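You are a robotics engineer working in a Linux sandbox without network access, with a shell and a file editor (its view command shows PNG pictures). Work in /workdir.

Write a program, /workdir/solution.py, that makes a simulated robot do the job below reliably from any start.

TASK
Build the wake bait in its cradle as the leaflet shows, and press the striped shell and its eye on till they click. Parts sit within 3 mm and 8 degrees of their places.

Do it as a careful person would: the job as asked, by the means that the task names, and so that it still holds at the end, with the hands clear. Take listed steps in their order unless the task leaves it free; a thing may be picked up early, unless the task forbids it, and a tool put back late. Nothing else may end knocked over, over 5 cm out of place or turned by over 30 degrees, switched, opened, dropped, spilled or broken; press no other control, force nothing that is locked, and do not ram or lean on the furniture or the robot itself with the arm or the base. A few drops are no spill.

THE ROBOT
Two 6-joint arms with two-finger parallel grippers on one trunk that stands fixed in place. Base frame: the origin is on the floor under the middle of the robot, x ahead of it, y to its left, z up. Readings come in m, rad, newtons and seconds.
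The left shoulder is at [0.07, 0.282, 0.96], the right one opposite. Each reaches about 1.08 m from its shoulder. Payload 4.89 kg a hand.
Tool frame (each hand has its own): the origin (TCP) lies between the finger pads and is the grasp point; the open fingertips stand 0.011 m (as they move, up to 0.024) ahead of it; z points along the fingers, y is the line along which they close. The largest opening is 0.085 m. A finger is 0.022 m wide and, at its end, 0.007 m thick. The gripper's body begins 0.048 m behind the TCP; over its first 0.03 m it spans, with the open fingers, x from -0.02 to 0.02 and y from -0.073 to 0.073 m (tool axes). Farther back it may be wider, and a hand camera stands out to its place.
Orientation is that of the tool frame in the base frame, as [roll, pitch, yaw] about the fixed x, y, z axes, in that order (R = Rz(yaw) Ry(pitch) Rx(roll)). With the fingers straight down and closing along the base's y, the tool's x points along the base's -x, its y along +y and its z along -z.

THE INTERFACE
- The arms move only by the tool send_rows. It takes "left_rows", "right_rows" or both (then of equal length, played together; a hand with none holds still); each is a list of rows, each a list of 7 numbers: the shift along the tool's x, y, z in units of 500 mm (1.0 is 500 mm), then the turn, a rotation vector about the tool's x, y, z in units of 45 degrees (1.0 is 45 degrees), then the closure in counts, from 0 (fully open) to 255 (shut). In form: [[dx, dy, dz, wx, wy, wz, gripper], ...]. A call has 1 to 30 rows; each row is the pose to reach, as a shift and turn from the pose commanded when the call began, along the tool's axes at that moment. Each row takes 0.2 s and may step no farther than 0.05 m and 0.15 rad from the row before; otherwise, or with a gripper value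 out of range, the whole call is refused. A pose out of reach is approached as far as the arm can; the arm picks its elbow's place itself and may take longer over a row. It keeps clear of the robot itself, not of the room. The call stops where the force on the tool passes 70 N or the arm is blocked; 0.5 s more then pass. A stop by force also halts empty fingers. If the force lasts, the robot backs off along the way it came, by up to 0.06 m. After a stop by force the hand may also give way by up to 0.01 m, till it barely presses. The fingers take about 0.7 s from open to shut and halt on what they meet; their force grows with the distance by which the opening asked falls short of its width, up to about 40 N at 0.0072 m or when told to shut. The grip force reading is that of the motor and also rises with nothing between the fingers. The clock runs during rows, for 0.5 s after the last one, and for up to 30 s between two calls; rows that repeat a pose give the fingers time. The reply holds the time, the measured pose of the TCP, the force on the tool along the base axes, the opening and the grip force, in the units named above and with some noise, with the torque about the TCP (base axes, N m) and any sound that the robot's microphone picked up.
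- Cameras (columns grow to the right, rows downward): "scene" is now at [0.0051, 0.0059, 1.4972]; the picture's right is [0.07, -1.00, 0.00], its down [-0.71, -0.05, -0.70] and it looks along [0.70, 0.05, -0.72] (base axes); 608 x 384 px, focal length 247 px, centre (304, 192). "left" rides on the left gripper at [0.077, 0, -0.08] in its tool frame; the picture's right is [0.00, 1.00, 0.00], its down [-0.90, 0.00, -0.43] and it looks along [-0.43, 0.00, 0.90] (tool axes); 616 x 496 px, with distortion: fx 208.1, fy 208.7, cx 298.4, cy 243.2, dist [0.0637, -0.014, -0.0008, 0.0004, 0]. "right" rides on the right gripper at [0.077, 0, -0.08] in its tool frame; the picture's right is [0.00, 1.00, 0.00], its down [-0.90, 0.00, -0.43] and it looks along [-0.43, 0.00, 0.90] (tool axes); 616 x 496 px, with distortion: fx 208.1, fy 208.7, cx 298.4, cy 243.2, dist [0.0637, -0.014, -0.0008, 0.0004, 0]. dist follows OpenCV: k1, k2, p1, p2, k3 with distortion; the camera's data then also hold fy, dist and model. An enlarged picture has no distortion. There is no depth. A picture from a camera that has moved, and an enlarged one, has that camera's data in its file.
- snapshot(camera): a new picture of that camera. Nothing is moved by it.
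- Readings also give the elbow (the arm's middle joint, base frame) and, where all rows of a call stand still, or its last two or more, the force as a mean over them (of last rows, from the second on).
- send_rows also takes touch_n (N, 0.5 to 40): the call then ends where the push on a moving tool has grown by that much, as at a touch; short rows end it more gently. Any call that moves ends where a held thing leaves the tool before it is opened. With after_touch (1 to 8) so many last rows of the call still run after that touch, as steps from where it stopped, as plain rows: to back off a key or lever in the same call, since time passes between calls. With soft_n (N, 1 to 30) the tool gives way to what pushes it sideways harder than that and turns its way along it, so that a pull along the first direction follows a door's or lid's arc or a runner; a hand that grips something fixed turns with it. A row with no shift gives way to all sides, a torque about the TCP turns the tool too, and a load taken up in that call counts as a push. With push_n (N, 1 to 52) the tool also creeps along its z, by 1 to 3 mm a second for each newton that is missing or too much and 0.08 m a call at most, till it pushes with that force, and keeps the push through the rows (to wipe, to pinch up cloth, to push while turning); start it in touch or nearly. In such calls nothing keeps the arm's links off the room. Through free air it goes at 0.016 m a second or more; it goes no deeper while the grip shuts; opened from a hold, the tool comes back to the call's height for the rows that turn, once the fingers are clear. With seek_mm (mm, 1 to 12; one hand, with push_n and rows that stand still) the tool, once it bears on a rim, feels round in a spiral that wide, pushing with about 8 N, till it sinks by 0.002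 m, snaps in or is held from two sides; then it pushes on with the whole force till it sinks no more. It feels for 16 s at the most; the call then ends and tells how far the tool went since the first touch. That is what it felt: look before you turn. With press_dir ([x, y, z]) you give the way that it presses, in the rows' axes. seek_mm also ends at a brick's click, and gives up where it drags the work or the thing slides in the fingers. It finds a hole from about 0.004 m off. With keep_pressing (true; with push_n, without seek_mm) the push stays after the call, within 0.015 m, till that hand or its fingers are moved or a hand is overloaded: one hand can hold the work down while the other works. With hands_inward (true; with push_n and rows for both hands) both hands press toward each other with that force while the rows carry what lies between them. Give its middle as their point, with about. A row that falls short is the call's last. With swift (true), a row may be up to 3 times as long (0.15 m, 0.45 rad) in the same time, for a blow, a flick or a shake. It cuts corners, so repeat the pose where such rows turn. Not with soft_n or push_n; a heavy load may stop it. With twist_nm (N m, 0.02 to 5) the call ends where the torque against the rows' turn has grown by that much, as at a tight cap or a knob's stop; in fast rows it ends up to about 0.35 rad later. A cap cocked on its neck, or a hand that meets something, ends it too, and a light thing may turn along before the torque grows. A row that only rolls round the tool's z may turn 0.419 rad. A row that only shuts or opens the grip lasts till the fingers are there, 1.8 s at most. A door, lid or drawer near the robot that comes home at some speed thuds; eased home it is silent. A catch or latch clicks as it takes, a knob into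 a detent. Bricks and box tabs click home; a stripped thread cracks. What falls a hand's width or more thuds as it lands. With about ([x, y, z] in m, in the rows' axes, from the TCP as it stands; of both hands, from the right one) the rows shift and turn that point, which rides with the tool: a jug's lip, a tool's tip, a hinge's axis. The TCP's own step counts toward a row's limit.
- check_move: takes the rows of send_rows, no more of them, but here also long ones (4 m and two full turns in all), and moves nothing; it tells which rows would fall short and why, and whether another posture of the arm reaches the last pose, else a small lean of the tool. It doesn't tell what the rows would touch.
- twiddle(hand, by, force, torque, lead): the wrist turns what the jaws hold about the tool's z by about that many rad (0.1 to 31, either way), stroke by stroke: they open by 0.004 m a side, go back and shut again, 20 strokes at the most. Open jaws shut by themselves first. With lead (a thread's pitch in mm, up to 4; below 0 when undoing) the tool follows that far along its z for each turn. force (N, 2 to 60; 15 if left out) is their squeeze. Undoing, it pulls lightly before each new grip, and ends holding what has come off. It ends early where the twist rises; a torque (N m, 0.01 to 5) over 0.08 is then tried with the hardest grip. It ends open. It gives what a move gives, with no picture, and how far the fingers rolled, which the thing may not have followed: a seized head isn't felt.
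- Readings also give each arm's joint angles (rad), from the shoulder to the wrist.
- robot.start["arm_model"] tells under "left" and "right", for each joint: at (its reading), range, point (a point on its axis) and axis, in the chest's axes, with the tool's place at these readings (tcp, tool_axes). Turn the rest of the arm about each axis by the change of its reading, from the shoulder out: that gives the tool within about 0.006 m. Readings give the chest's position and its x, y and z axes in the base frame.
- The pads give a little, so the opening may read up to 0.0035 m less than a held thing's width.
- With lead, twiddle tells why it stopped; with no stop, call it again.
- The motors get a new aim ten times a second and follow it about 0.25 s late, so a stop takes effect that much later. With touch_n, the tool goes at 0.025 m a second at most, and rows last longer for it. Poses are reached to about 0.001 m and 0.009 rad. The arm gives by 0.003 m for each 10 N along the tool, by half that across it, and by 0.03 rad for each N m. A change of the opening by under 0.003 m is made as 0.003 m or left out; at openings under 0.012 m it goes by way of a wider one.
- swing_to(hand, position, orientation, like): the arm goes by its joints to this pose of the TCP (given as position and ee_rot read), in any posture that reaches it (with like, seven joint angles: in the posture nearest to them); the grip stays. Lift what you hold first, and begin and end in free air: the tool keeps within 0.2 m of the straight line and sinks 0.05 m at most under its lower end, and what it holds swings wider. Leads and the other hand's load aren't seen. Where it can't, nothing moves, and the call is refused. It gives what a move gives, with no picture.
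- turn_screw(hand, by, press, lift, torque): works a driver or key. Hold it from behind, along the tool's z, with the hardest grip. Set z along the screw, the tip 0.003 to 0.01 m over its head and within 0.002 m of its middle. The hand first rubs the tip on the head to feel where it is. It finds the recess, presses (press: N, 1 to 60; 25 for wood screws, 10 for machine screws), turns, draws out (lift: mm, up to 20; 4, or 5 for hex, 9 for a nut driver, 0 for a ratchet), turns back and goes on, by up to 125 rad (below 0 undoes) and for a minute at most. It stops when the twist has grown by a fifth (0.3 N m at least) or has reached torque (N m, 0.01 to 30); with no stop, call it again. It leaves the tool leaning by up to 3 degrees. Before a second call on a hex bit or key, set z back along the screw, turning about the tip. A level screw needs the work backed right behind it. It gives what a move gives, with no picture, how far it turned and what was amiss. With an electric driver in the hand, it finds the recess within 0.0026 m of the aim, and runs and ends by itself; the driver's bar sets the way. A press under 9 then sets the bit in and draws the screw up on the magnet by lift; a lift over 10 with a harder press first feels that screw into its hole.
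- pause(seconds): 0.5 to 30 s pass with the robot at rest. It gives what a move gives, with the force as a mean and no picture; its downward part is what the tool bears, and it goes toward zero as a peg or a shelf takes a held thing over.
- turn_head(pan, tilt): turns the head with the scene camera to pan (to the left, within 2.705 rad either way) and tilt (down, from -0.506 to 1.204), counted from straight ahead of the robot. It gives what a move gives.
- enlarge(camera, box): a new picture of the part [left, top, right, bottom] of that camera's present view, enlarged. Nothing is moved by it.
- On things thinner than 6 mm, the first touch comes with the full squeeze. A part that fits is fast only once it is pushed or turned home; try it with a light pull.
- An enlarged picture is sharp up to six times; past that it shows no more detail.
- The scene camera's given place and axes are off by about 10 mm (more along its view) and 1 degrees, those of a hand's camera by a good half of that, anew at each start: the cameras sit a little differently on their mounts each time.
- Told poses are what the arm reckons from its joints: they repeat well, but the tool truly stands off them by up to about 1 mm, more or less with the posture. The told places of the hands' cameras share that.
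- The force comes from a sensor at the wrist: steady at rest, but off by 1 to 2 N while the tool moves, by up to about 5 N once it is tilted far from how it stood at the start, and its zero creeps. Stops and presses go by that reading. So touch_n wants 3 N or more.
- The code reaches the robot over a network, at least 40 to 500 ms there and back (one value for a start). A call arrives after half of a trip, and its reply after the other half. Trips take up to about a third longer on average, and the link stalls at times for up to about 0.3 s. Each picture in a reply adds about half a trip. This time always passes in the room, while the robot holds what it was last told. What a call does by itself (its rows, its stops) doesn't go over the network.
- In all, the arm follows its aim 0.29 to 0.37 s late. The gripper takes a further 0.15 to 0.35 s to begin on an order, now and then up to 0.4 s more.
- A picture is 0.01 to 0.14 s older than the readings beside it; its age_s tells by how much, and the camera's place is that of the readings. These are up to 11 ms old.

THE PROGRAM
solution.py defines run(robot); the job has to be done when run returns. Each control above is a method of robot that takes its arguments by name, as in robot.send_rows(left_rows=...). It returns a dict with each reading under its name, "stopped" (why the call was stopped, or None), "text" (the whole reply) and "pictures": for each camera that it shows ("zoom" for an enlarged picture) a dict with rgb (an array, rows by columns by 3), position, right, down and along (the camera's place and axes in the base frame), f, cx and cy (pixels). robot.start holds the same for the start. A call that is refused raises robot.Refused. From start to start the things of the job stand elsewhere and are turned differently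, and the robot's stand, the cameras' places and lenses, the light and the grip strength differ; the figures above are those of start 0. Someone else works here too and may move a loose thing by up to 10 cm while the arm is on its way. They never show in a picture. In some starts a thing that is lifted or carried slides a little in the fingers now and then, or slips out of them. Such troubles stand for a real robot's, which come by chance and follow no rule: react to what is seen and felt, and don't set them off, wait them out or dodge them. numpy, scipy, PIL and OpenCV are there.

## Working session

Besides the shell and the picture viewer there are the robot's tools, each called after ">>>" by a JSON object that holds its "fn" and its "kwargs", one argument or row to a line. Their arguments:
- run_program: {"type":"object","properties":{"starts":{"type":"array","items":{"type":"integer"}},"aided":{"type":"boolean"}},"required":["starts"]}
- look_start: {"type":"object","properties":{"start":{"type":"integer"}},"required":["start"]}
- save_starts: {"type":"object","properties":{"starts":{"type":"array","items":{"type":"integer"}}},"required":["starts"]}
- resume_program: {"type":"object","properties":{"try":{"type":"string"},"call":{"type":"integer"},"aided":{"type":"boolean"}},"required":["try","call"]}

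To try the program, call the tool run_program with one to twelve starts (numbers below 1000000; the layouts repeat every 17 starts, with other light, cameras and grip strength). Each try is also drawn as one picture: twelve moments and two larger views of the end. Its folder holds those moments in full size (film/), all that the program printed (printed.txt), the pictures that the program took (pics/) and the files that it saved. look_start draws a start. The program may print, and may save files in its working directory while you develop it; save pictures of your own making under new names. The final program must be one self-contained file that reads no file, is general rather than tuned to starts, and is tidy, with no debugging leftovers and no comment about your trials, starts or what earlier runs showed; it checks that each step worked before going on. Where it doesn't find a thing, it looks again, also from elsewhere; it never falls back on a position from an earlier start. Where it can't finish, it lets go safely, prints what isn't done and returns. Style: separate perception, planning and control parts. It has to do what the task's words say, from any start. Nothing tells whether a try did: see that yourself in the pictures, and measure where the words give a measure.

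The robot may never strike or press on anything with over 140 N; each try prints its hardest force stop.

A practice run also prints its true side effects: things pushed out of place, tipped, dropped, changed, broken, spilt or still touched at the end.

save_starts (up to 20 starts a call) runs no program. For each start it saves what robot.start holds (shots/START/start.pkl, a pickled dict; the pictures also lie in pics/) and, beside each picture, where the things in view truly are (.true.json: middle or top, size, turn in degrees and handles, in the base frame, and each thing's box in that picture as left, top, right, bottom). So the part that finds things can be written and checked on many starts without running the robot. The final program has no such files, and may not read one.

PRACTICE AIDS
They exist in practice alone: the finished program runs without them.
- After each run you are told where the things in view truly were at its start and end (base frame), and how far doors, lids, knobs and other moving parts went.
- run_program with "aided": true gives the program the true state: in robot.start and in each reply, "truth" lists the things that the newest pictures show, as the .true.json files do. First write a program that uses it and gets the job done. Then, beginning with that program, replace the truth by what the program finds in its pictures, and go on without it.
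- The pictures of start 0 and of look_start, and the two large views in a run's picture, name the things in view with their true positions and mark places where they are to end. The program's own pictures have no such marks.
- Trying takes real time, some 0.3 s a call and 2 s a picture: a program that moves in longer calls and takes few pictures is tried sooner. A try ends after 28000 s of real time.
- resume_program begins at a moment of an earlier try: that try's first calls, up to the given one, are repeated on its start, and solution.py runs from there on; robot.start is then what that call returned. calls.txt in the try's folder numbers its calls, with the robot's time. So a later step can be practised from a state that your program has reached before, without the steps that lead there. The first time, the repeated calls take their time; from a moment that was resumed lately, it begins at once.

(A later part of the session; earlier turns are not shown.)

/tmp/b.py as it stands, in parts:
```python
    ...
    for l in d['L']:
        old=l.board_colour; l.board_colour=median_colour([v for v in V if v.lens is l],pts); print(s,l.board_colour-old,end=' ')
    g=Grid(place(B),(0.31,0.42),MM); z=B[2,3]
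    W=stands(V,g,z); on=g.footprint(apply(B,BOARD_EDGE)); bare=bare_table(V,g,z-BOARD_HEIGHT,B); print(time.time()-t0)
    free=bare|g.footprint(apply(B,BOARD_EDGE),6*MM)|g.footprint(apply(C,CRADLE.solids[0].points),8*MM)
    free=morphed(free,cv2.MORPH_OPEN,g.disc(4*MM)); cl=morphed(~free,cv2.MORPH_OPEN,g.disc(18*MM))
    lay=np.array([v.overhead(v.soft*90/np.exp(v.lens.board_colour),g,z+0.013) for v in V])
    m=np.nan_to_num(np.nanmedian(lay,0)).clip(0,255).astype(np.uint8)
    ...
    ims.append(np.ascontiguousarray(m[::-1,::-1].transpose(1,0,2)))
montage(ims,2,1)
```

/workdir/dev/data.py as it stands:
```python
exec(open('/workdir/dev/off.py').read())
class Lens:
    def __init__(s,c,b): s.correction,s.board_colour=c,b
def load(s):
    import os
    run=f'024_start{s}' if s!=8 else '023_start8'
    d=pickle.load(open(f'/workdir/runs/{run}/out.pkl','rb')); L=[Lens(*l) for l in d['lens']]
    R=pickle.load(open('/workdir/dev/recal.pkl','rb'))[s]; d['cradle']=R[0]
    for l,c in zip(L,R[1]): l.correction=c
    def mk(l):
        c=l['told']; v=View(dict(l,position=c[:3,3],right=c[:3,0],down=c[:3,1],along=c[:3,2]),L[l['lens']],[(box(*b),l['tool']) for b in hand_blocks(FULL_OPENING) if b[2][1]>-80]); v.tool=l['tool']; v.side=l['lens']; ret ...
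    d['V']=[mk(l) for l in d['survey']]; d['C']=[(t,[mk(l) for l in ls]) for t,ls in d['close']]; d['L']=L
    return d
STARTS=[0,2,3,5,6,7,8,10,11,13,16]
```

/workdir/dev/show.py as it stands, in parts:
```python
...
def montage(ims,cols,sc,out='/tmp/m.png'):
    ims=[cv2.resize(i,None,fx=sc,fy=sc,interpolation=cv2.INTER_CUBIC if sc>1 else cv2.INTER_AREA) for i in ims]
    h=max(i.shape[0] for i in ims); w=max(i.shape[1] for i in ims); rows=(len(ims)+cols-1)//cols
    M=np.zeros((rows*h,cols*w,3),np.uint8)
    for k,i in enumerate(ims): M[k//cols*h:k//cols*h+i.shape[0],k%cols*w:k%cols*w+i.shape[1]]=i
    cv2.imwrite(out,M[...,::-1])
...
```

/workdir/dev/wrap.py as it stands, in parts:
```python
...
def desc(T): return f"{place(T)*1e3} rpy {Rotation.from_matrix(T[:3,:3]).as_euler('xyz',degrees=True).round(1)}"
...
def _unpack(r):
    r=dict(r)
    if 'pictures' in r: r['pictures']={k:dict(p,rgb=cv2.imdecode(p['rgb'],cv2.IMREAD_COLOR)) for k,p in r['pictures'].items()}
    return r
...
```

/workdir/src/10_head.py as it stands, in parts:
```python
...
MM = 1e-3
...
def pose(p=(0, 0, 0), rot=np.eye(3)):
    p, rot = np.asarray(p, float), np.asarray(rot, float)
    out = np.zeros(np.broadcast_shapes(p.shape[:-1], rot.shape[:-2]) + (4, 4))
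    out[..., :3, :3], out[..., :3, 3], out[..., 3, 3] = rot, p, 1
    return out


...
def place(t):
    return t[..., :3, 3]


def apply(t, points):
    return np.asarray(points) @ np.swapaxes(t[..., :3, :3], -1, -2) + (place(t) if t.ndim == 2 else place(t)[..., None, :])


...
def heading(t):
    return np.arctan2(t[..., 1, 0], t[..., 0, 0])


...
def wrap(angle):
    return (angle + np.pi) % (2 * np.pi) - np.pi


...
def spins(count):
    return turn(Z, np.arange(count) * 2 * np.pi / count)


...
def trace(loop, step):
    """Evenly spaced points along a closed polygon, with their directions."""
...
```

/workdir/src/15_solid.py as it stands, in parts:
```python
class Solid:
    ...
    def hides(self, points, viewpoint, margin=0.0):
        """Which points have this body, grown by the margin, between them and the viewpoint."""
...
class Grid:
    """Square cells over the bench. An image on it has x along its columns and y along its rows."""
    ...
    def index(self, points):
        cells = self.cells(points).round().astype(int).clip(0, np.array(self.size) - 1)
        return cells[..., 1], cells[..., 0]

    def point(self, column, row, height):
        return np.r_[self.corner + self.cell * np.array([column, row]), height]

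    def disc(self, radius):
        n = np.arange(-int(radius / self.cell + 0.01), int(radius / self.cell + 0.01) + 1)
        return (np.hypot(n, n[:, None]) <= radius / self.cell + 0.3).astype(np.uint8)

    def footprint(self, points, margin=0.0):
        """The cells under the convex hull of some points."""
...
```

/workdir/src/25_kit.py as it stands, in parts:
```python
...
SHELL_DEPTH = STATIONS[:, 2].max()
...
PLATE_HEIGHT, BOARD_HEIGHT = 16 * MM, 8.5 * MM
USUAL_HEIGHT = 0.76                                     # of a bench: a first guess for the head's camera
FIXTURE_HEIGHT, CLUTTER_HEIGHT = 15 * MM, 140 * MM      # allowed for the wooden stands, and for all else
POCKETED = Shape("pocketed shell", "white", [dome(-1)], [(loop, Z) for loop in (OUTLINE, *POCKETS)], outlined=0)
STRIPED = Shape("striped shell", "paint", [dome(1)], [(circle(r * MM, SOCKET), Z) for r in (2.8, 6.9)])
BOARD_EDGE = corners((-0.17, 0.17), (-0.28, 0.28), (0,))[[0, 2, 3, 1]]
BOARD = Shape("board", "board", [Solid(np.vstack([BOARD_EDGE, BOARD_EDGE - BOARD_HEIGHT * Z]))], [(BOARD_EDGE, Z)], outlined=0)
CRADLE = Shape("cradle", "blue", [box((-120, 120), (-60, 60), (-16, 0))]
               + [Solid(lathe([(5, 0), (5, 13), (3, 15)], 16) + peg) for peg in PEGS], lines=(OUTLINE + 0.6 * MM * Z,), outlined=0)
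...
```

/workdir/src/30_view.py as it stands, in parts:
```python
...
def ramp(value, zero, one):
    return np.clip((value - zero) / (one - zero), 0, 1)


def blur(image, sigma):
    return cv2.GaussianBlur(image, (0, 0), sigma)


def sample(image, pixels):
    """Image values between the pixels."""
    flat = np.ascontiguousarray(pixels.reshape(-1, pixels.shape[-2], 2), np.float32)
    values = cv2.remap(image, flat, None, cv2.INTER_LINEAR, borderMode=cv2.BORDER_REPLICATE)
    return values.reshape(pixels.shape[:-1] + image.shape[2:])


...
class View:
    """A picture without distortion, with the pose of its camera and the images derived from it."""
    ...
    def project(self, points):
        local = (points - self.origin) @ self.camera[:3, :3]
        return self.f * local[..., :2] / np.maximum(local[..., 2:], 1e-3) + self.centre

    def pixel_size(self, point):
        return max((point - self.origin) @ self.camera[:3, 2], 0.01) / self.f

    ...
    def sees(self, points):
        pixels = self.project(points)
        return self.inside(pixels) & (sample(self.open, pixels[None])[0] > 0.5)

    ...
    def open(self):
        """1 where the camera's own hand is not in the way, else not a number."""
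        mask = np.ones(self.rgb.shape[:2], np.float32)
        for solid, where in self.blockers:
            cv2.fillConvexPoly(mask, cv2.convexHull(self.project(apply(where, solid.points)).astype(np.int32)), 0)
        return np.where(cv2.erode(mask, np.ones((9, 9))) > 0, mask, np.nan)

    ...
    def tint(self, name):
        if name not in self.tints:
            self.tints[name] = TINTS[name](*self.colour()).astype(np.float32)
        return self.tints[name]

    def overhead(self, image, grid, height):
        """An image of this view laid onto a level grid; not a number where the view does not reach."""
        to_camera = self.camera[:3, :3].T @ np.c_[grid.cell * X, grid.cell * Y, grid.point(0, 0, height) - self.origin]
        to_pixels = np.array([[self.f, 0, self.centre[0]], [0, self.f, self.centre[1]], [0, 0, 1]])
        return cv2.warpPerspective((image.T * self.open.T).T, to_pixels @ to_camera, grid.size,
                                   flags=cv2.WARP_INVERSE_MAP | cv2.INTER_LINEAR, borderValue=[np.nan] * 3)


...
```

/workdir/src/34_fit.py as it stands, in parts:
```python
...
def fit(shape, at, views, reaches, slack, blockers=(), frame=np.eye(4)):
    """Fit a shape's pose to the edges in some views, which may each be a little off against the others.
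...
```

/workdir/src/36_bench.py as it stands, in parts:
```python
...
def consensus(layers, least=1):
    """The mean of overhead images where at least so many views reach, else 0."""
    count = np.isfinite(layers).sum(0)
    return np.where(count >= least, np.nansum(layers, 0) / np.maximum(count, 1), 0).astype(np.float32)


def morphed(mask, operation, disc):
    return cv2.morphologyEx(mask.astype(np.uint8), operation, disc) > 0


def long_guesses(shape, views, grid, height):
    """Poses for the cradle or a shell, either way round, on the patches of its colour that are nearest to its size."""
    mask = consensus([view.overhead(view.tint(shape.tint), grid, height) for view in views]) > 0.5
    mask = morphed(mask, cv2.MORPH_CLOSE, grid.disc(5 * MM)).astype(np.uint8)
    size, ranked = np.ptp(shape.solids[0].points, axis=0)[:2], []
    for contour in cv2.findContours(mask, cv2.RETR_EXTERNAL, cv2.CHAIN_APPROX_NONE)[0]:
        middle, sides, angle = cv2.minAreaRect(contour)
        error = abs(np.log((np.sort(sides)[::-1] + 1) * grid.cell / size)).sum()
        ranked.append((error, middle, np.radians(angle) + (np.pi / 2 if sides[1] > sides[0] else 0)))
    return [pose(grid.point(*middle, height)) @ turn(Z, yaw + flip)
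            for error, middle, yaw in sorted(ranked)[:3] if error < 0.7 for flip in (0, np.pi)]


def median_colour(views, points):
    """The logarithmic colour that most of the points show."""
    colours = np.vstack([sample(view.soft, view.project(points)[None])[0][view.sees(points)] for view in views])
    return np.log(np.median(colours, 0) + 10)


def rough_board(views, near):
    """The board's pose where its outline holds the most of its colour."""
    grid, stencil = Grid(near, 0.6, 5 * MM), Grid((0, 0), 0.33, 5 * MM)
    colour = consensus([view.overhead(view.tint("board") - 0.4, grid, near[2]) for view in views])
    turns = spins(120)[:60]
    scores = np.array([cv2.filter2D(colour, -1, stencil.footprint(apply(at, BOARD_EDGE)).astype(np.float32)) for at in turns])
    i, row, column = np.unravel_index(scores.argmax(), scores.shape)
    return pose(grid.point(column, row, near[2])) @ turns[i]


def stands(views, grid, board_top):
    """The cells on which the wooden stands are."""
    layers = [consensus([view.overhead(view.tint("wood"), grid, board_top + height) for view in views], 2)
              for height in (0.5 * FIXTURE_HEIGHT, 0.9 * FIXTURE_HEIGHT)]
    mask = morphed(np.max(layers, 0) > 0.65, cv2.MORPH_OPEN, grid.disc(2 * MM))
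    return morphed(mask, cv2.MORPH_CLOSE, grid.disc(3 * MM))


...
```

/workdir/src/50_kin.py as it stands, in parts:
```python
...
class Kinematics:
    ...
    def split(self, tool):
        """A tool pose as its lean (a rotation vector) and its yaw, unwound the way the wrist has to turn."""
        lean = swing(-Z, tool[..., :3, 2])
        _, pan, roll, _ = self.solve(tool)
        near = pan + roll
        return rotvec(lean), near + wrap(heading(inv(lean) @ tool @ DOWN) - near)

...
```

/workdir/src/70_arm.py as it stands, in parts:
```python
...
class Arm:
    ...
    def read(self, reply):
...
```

View /tmp/m.png

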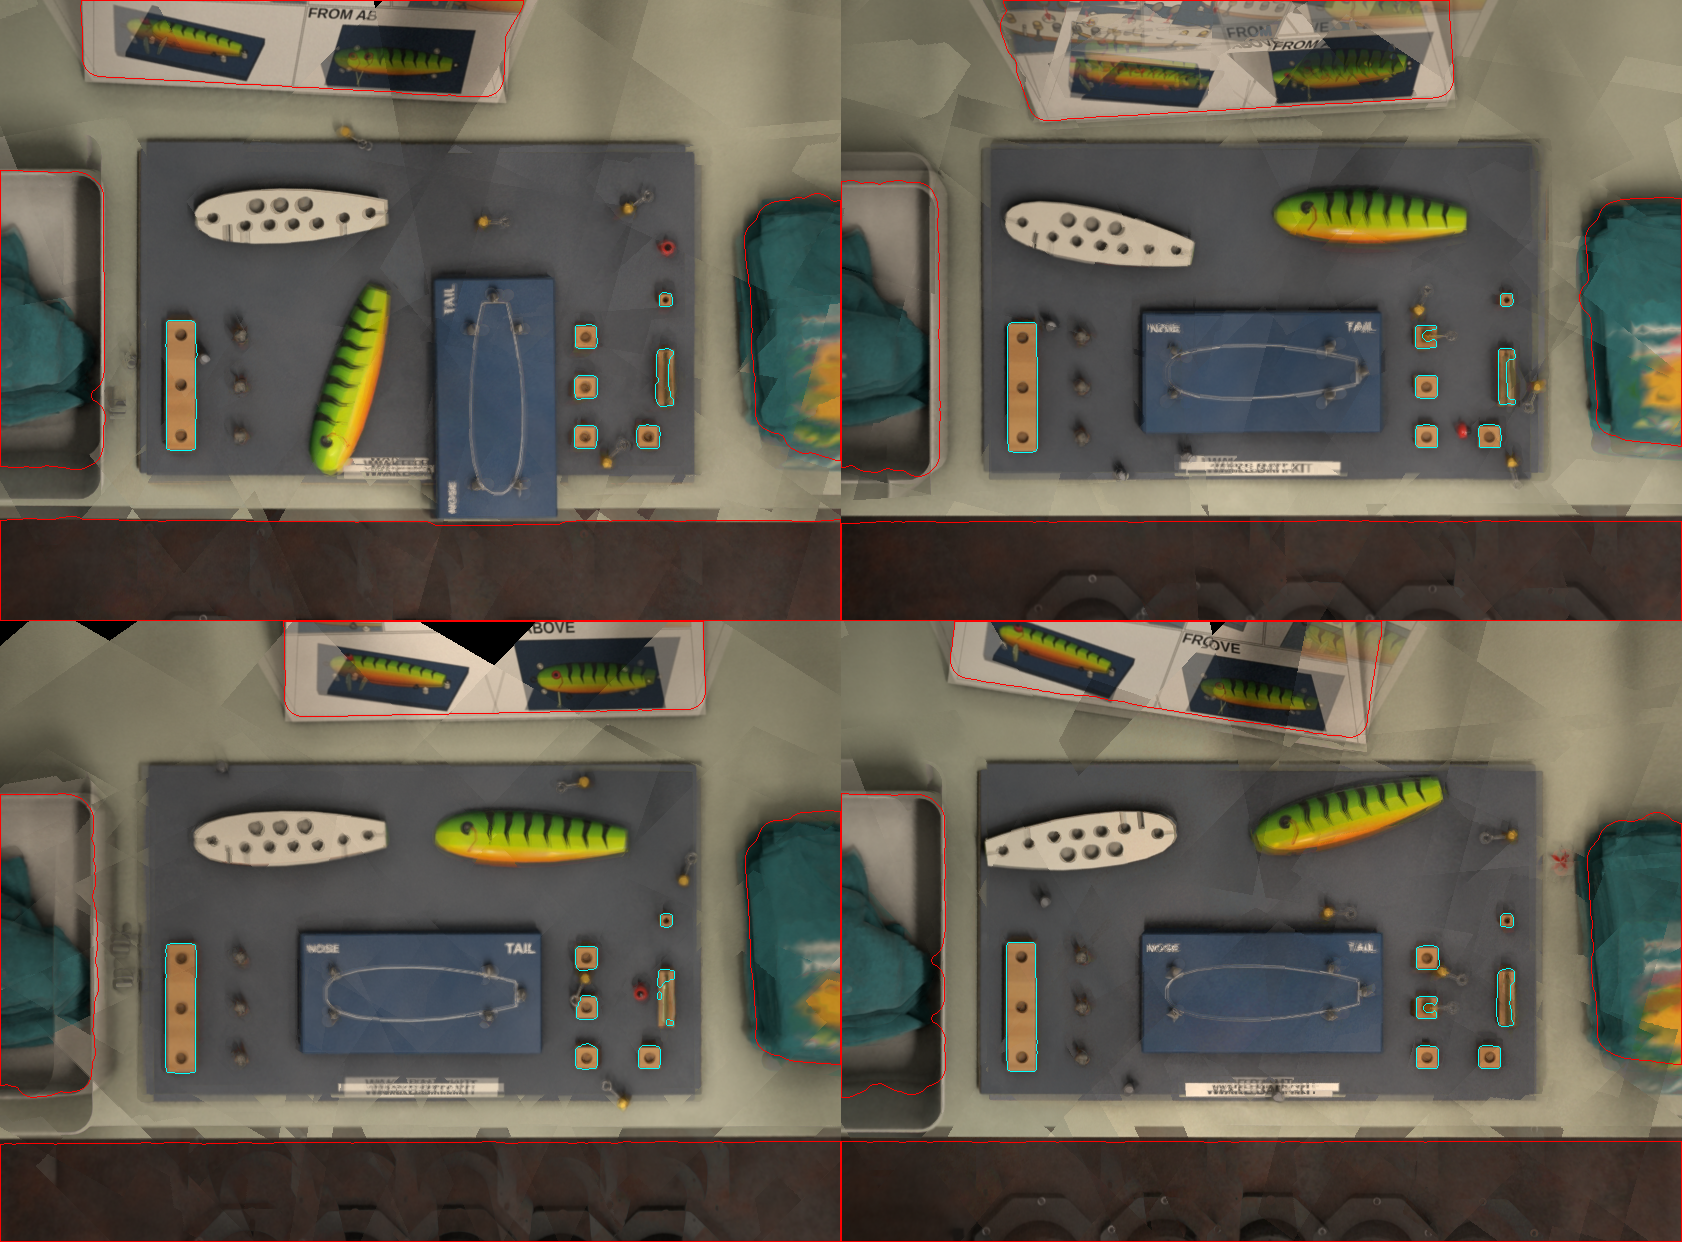

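```bash
cd /workdir; python3 - <<'E'
p='src/36_bench.py'; s=open(p).read()
i=s.index('def stands(')
s=s[:i]+'''def stands(views, grid, board):
    """The cells on which the wooden stands are; the lip counts with the stand that it hides."""
    layers = [consensus([view.overhead(view.tint("wood") + view.tint("lime"), grid, board[2, 3] + height) for view in views], 2)
              for height in (0.5 * FIXTURE_HEIGHT, 0.9 * FIXTURE_HEIGHT)]
    mask = morphed((np.max(layers, 0) > 0.65) & grid.footprint(apply(board, BOARD_EDGE)), cv2.MORPH_OPEN, grid.disc(2 * MM))
    return morphed(mask, cv2.MORPH_CLOSE, grid.disc(3 * MM))


def bare_table(views, grid, board):
    """The cells where the views show the same green as right around the board."""
    rim = trace(apply(board, BOARD_EDGE + np.sign(BOARD_EDGE) * 15 * MM), 5 * MM)[0] - BOARD_HEIGHT * Z
    layers = []
    for view in views:
        a, b, light = view.colour()
        colour, seen = blur(np.dstack([(b - a) / 2, light]), 2.5), view.sees(rim)
        if seen.sum() > 20:
            green, light = cv2.split(colour - np.median(sample(colour, view.project(rim[seen])[None])[0], 0))
            layers.append(view.overhead(ramp(abs(green), 0.026, 0.018) * ramp(light, -0.6, -0.4), grid, rim[0, 2]))
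    return consensus(layers) > 0.4


def clutter(free, grid):
    """The cells of the large things that stand on the table, from those that are seen to be free."""
    free = morphed(free, cv2.MORPH_OPEN, grid.disc(4 * MM))
    front = np.argmax(free.mean(0) > 0.3)
    taken = ~free & (np.arange(free.shape[1]) > front)
    return morphed(morphed(taken, cv2.MORPH_OPEN, grid.disc(18 * MM)), cv2.MORPH_DILATE, grid.disc(9 * MM))


'''
open(p,'w').write(s)
p='/tmp/b.py'; s=open(p).read()
s=s.replace('stands(V,g,z)','stands(V,g,B)').replace('bare_table(V,g,z-BOARD_HEIGHT,B)','bare_table(V,g,B)').replace("free=morphed(free,cv2.MORPH_OPEN,g.disc(4*MM)); cl=morphed(~free,cv2.MORPH_OPEN,g.disc(18*MM))","cl=clutter(free,g)").replace('g,z+0.013)','g,z+0.07)').replace('montage(ims,2,1)','montage(ims,3,0.62)').replace("print(s,l.board_colour-old,end=' ')","").replace("; print(time.time()-t0)","")
open(p,'w').write(s)
E
python3 -W ignore /tmp/b.py 0 2 3 5 6 7 8 10 11 13 16
```

```text
(no output)
```

View /tmp/m.png

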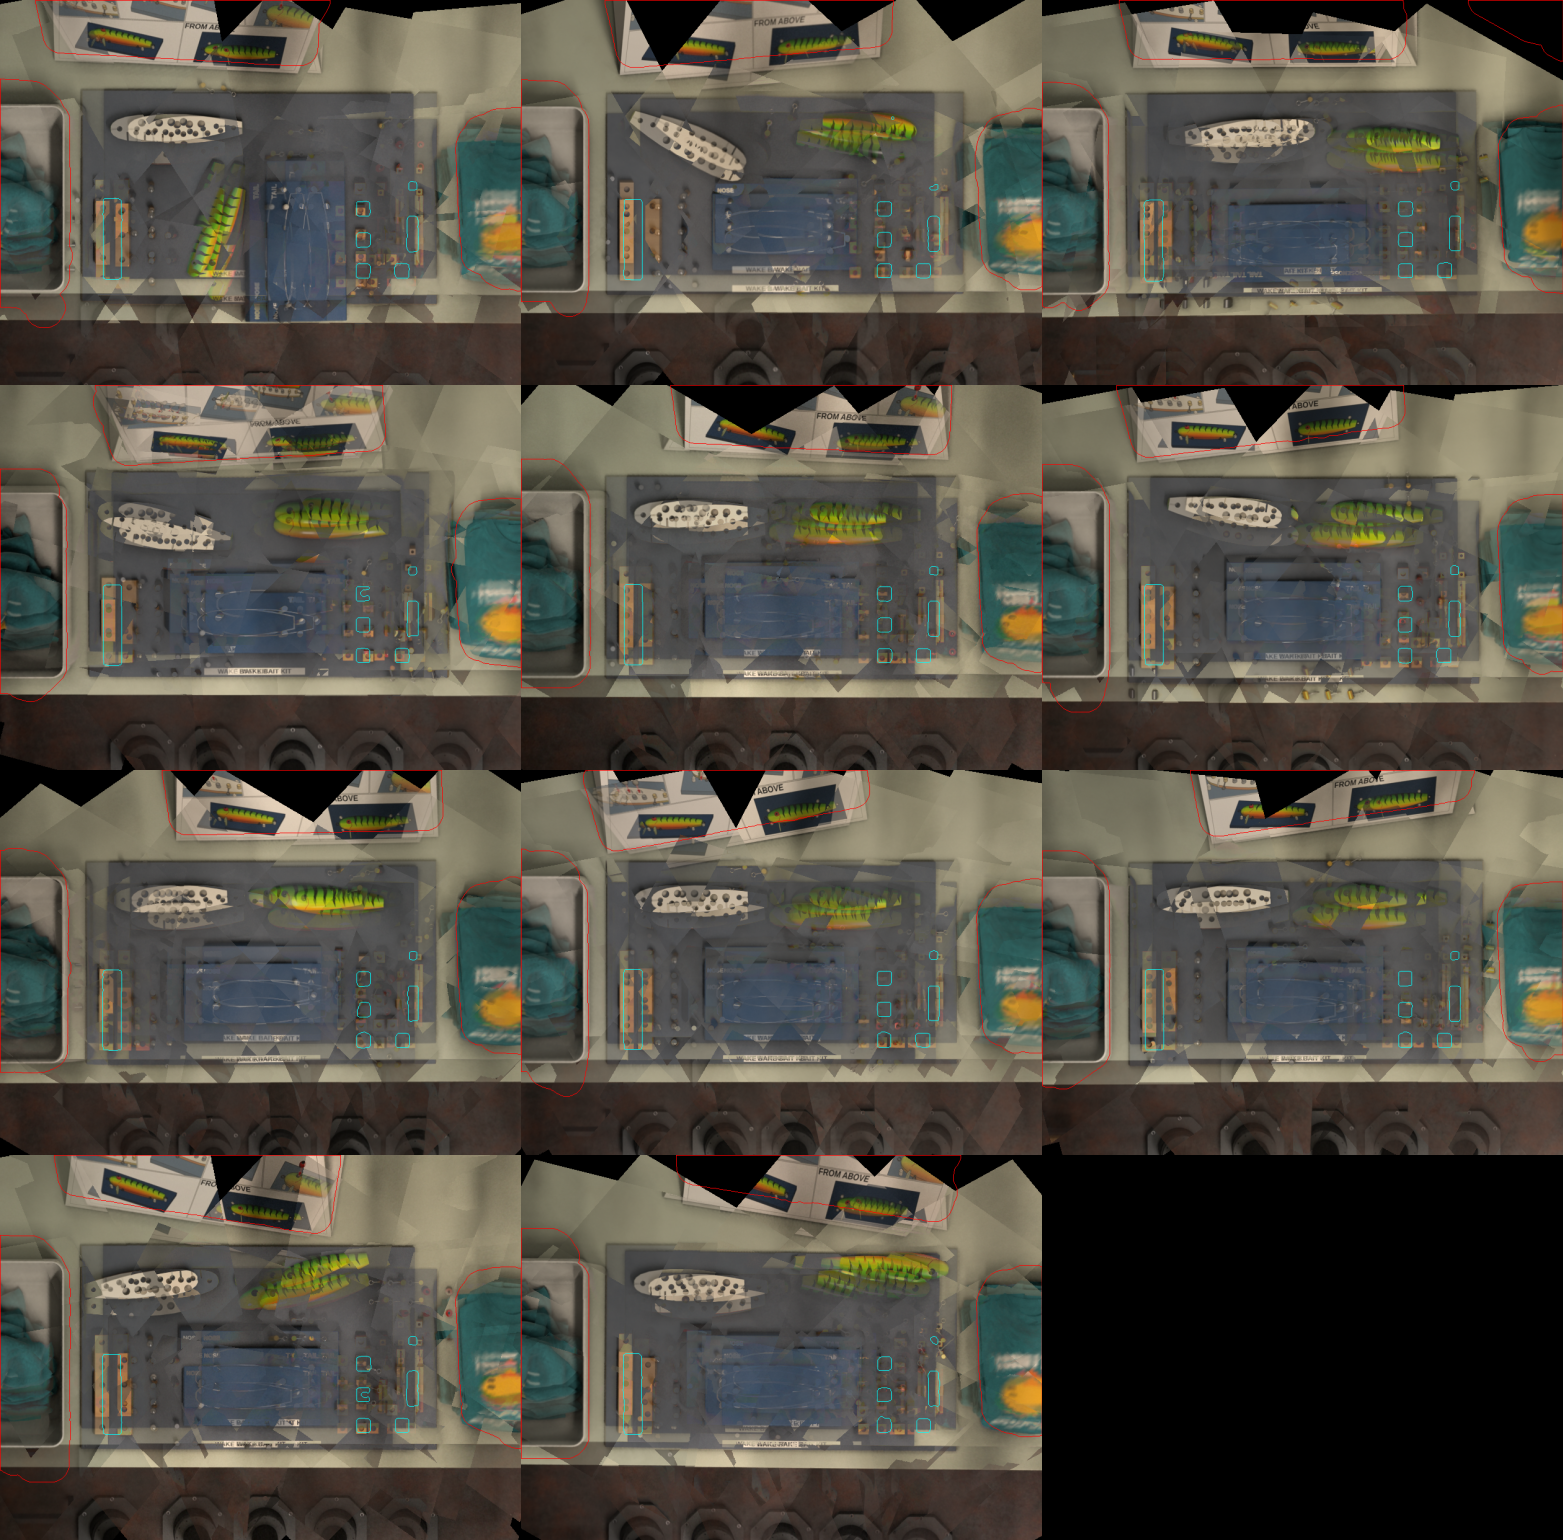

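```bash
cd /workdir; python3 - <<'E'
p='src/36_bench.py'; s=open(p).read()
i,j=s.index('def long_guesses('),s.index('def median_colour')
s=s[:i]+'''def find_large(shape, views, grid, height, slack, allowed=True):
    """Fit the board, the cradle or a shell where its outline best holds its colour; the slack is that of its height."""
    colour = consensus([view.overhead(view.tint(shape.tint), grid, height) for view in views])
    body = shape.solids[0].points
    stencil, turns, scores = Grid((0, 0), (np.ptp(body) // grid.cell // 1.5 + 6) * grid.cell, grid.cell), spins(90)[:45], []
    for at in turns:
        inside, grown = (stencil.footprint(apply(at, body), margin) for margin in (0, 15 * MM))
        kernel = inside / inside.sum() - 0.7 * (grown & ~inside) / (grown & ~inside).sum()
        scores.append(cv2.filter2D(colour, -1, kernel, borderType=cv2.BORDER_CONSTANT) * allowed)
    i, row, column = np.unravel_index(np.argmax(scores), np.shape(scores))
    guess = pose(grid.point(column, row, height)) @ turns[i]
    reaches = [reach for reach in (12, 6, 3, 1.5, 0.8) if reach * MM > 0.8 * views[0].pixel_size(place(guess))]
    fits = [fit(shape, guess @ flip, views, reaches, (20, 20, slack, slack / 4, slack / 4, 10)) for flip in spins(2)]
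    return max(fits, key=lambda each: each.support)


'''+s[j:]
i,j=s.index('def rough_board('),s.index('def stands(')
s=s[:i]+s[j:]
open(p,'w').write(s)
E
cat > /tmp/b.py <<'E'
exec(open('/workdir/dev/data.py').read()); exec(open('/workdir/dev/wrap.py').read())
for s in STARTS:
    run=f'024_start{s}' if s!=8 else '023_start8'
    d=load(s); C=d['cradle']; st,log=pickle.load(open(f'/workdir/runs/{run}/tape.pkl','rb')); V=d['V']; z=C[2,3]-PLATE_HEIGHT
    E=[l for l in log if l[0]=='enlarge']; t0=time.time()
    v=View(_unpack(E[0][2])['pictures']['zoom']); f=find_large(CRADLE,[v],Grid((0.8,0),(0.5,0.7),4*MM),USUAL_HEIGHT,15); print(s,'head',desc(f.pose),'%.2f %.1f'%(f.support,time.time()-t0)); t0=time.time()
    n,kw,r=[l for l in E if l[1]['camera']!='scene'][16]; v=View(_unpack(r)['pictures']['zoom'],d['L'][kw['camera']=='right'])
    f=find_large(BOARD,[v],Grid(place(C),0.6,5*MM),z,1); B=f.pose; print('   board',desc(f.pose),'%.2f %.1f'%(f.support,time.time()-t0))
    g=Grid(place(B),(0.31,0.42),3*MM); ok=g.footprint(apply(B,BOARD_EDGE),0.04)
    for sh,h,nm in((CRADLE,z+PLATE_HEIGHT,'cradle'),(POCKETED,z+SHELL_DEPTH,'pocketed'),(STRIPED,z,'striped')):
        t0=time.time(); f=find_large(sh,V,g,h,5,ok); t=[t for t in d['truth'] if nm in t['name']][0]
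        print('   ',nm,(place(f.pose)-t['centre'])*1e3,'%.1f'%np.degrees(wrap(heading(f.pose)-np.radians(t['yaw']))),'tilt %.1f'%np.degrees(np.arccos(f.pose[2,2])),t['tilt'],'%.2f %.1f'%(f.support,time.time()-t0))
E
python3 -W ignore /tmp/b.py
```

```text
0 head [717.36 -57.33 765.95] rpy [-0.3 -0.4  0.2] 0.99 0.2
   board [795.73  25.24 747.84] rpy [  0.   -0.1 179.8] 0.91 0.2
    cradle [-1.81  1.21  1.07] -0.5 tilt 0.3 0 1.00 0.5
    pocketed [-0.61  0.8   9.82] -0.1 tilt 1.5 2 0.99 0.7
    striped [-1.72  0.93 -9.5 ] 0.0 tilt 0.8 0 0.83 0.5
2 head [792.07   9.6  762.47] rpy [  0.   -0.1 -92.5] 0.94 0.2
   board [846.12  24.   747.75] rpy [ 0.  -0.1 -0.1] 0.97 0.2
    cradle [-0.32 -0.48  0.87] -0.0 tilt 0.1 0 1.00 0.5
    pocketed [-0.93 -0.23  9.29] -0.5 tilt 0.8 2 0.79 0.7
    striped [ 0.09 -0.48 -9.86] -0.4 tilt 0.2 0 0.93 0.4
3 head [699.84  43.15 751.29] rpy [ 1.8 -0.  90.1] 0.95 0.2
   board [796.96  23.86 748.22] rpy [   0.1    0.1 -179.7] 0.99 0.2
    cradle [ 0.46 -0.94  1.25] -0.1 tilt 0.2 0 0.97 0.5
    pocketed [-0.83 -0.83  9.37] 0.2 tilt 1.3 2 0.94 0.6
    striped [ 0.8  -1.14 -8.92] 0.7 tilt 0.3 0 0.84 0.5
5 head [796.52  63.77 758.94] rpy [  0.5  -0.5 -89.9] 0.93 0.2
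   board [846.46  72.92 747.48] rpy [-0.3  0.2  0.2] 0.90 0.2
    cradle [ 0.69 -0.57  1.  ] 0.2 tilt 0.5 0 1.00 0.5
    pocketed [ 0.78 -1.16  9.24] 0.5 tilt 1.3 2 0.99 0.7
    striped [ 0.81 -0.53 -8.87] 0.2 tilt 0.2 0 0.84 0.5
6 head [763.94  24.88 751.57] rpy [ -0.9  -1.1 -91.9] 0.97 0.2
   board [844.88  24.04 747.51] rpy [  0.1  -0.  179.9] 0.92 0.2
    cradle [-1.36 -0.74  0.69] -0.0 tilt 0.4 0 1.00 0.5
    pocketed [-0.76 -0.89  9.06] -0.1 tilt 0.5 2 0.91 0.7
    striped [-1.26 -0.83 -9.17] -0.1 tilt 0.4 0 0.83 0.5
7 head [759.19  42.83 761.35] rpy [  0.7   0.  -89.5] 0.87 0.2
   board [794.77  25.16 748.35] rpy [ -0.1  -0.1 179.9] 0.93 0.2
    cradle [-1.72 -0.82  1.02] 0.0 tilt 0.2 0 1.00 0.5
    pocketed [-2.23 -0.64  9.91] -0.2 tilt 1.2 2 0.97 0.7
    striped [-1.59 -0.64 -8.55] 0.0 tilt 0.6 0 0.91 0.5
8 head [775.95 132.27 765.23] rpy [ -1.8   0.9 -87.3] 0.97 0.2
   board [845.69 124.19 746.76] rpy [-0.3  0.   0.3] 0.93 0.2
    cradle [-0.24 -0.33 -0.52] 0.2 tilt 0.2 0 1.00 0.5
    pocketed [-0.09 -0.32  8.03] 0.2 tilt 0.7 2 0.78 0.7
    striped [ -0.02  -0.43 -10.23] 0.2 tilt 0.5 0 0.79 0.5
10 head [760.28  65.   761.57] rpy [  0.8  -0.2 -92. ] 0.87 0.2
   board [796.97  74.8  749.09] rpy [   0.1    0.1 -180. ] 0.93 0.2
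    cradle [-0.2  -0.47  1.31] 0.1 tilt 0.2 0 1.00 0.5
    pocketed [ 0.06 -0.3   9.8 ] -0.0 tilt 0.3 2 0.94 0.7
    striped [-0.1  -0.63 -8.13] 0.0 tilt 0.4 0 0.92 0.5
11 head [746.48  82.03 759.59] rpy [ -0.4  -0.4 -89.1] 0.91 0.2
   board [796.72  75.35 747.74] rpy [   0.2    0.  -179.9] 0.93 0.2
    cradle [ 0.29 -0.08  0.1 ] 0.2 tilt 0.4 0 1.00 0.5
    pocketed [ 0.99 -0.09  9.27] 0.1 tilt 1.0 2 0.97 0.7
    striped [ 0.53 -0.07 -9.69] 0.1 tilt 0.4 0 0.87 0.4
13 head [714.17  27.75 767.6 ] rpy [  0.2   0.3 -90.5] 0.98 0.2
   board [794.52  24.46 747.44] rpy [-0.   0.1 -0.1] 0.92 0.2
    cradle [-1.31 -0.87  0.29] -0.1 tilt 0.4 0 1.00 0.5
    pocketed [-1.31 -0.29  8.6 ] -0.4 tilt 0.1 2 0.99 0.7
    striped [-1.38 -1.04 -9.4 ] 0.0 tilt 0.7 0 0.95 0.4
16 head [834.91  43.87 761.99] rpy [ 0.2 -0.2 89.4] 0.42 0.2
   board [895.06  25.2  748.55] rpy [ -0.2   0.2 179.3] 0.93 0.2
    cradle [-1.09 -0.05  1.63] -0.5 tilt 0.7 0 0.91 0.5
    pocketed [-0.54  0.38 10.16] -0.6 tilt 0.2 2 0.95 0.7
    striped [-0.92 -0.23 -8.96] -0.9 tilt 1.8 0 0.90 0.4
```

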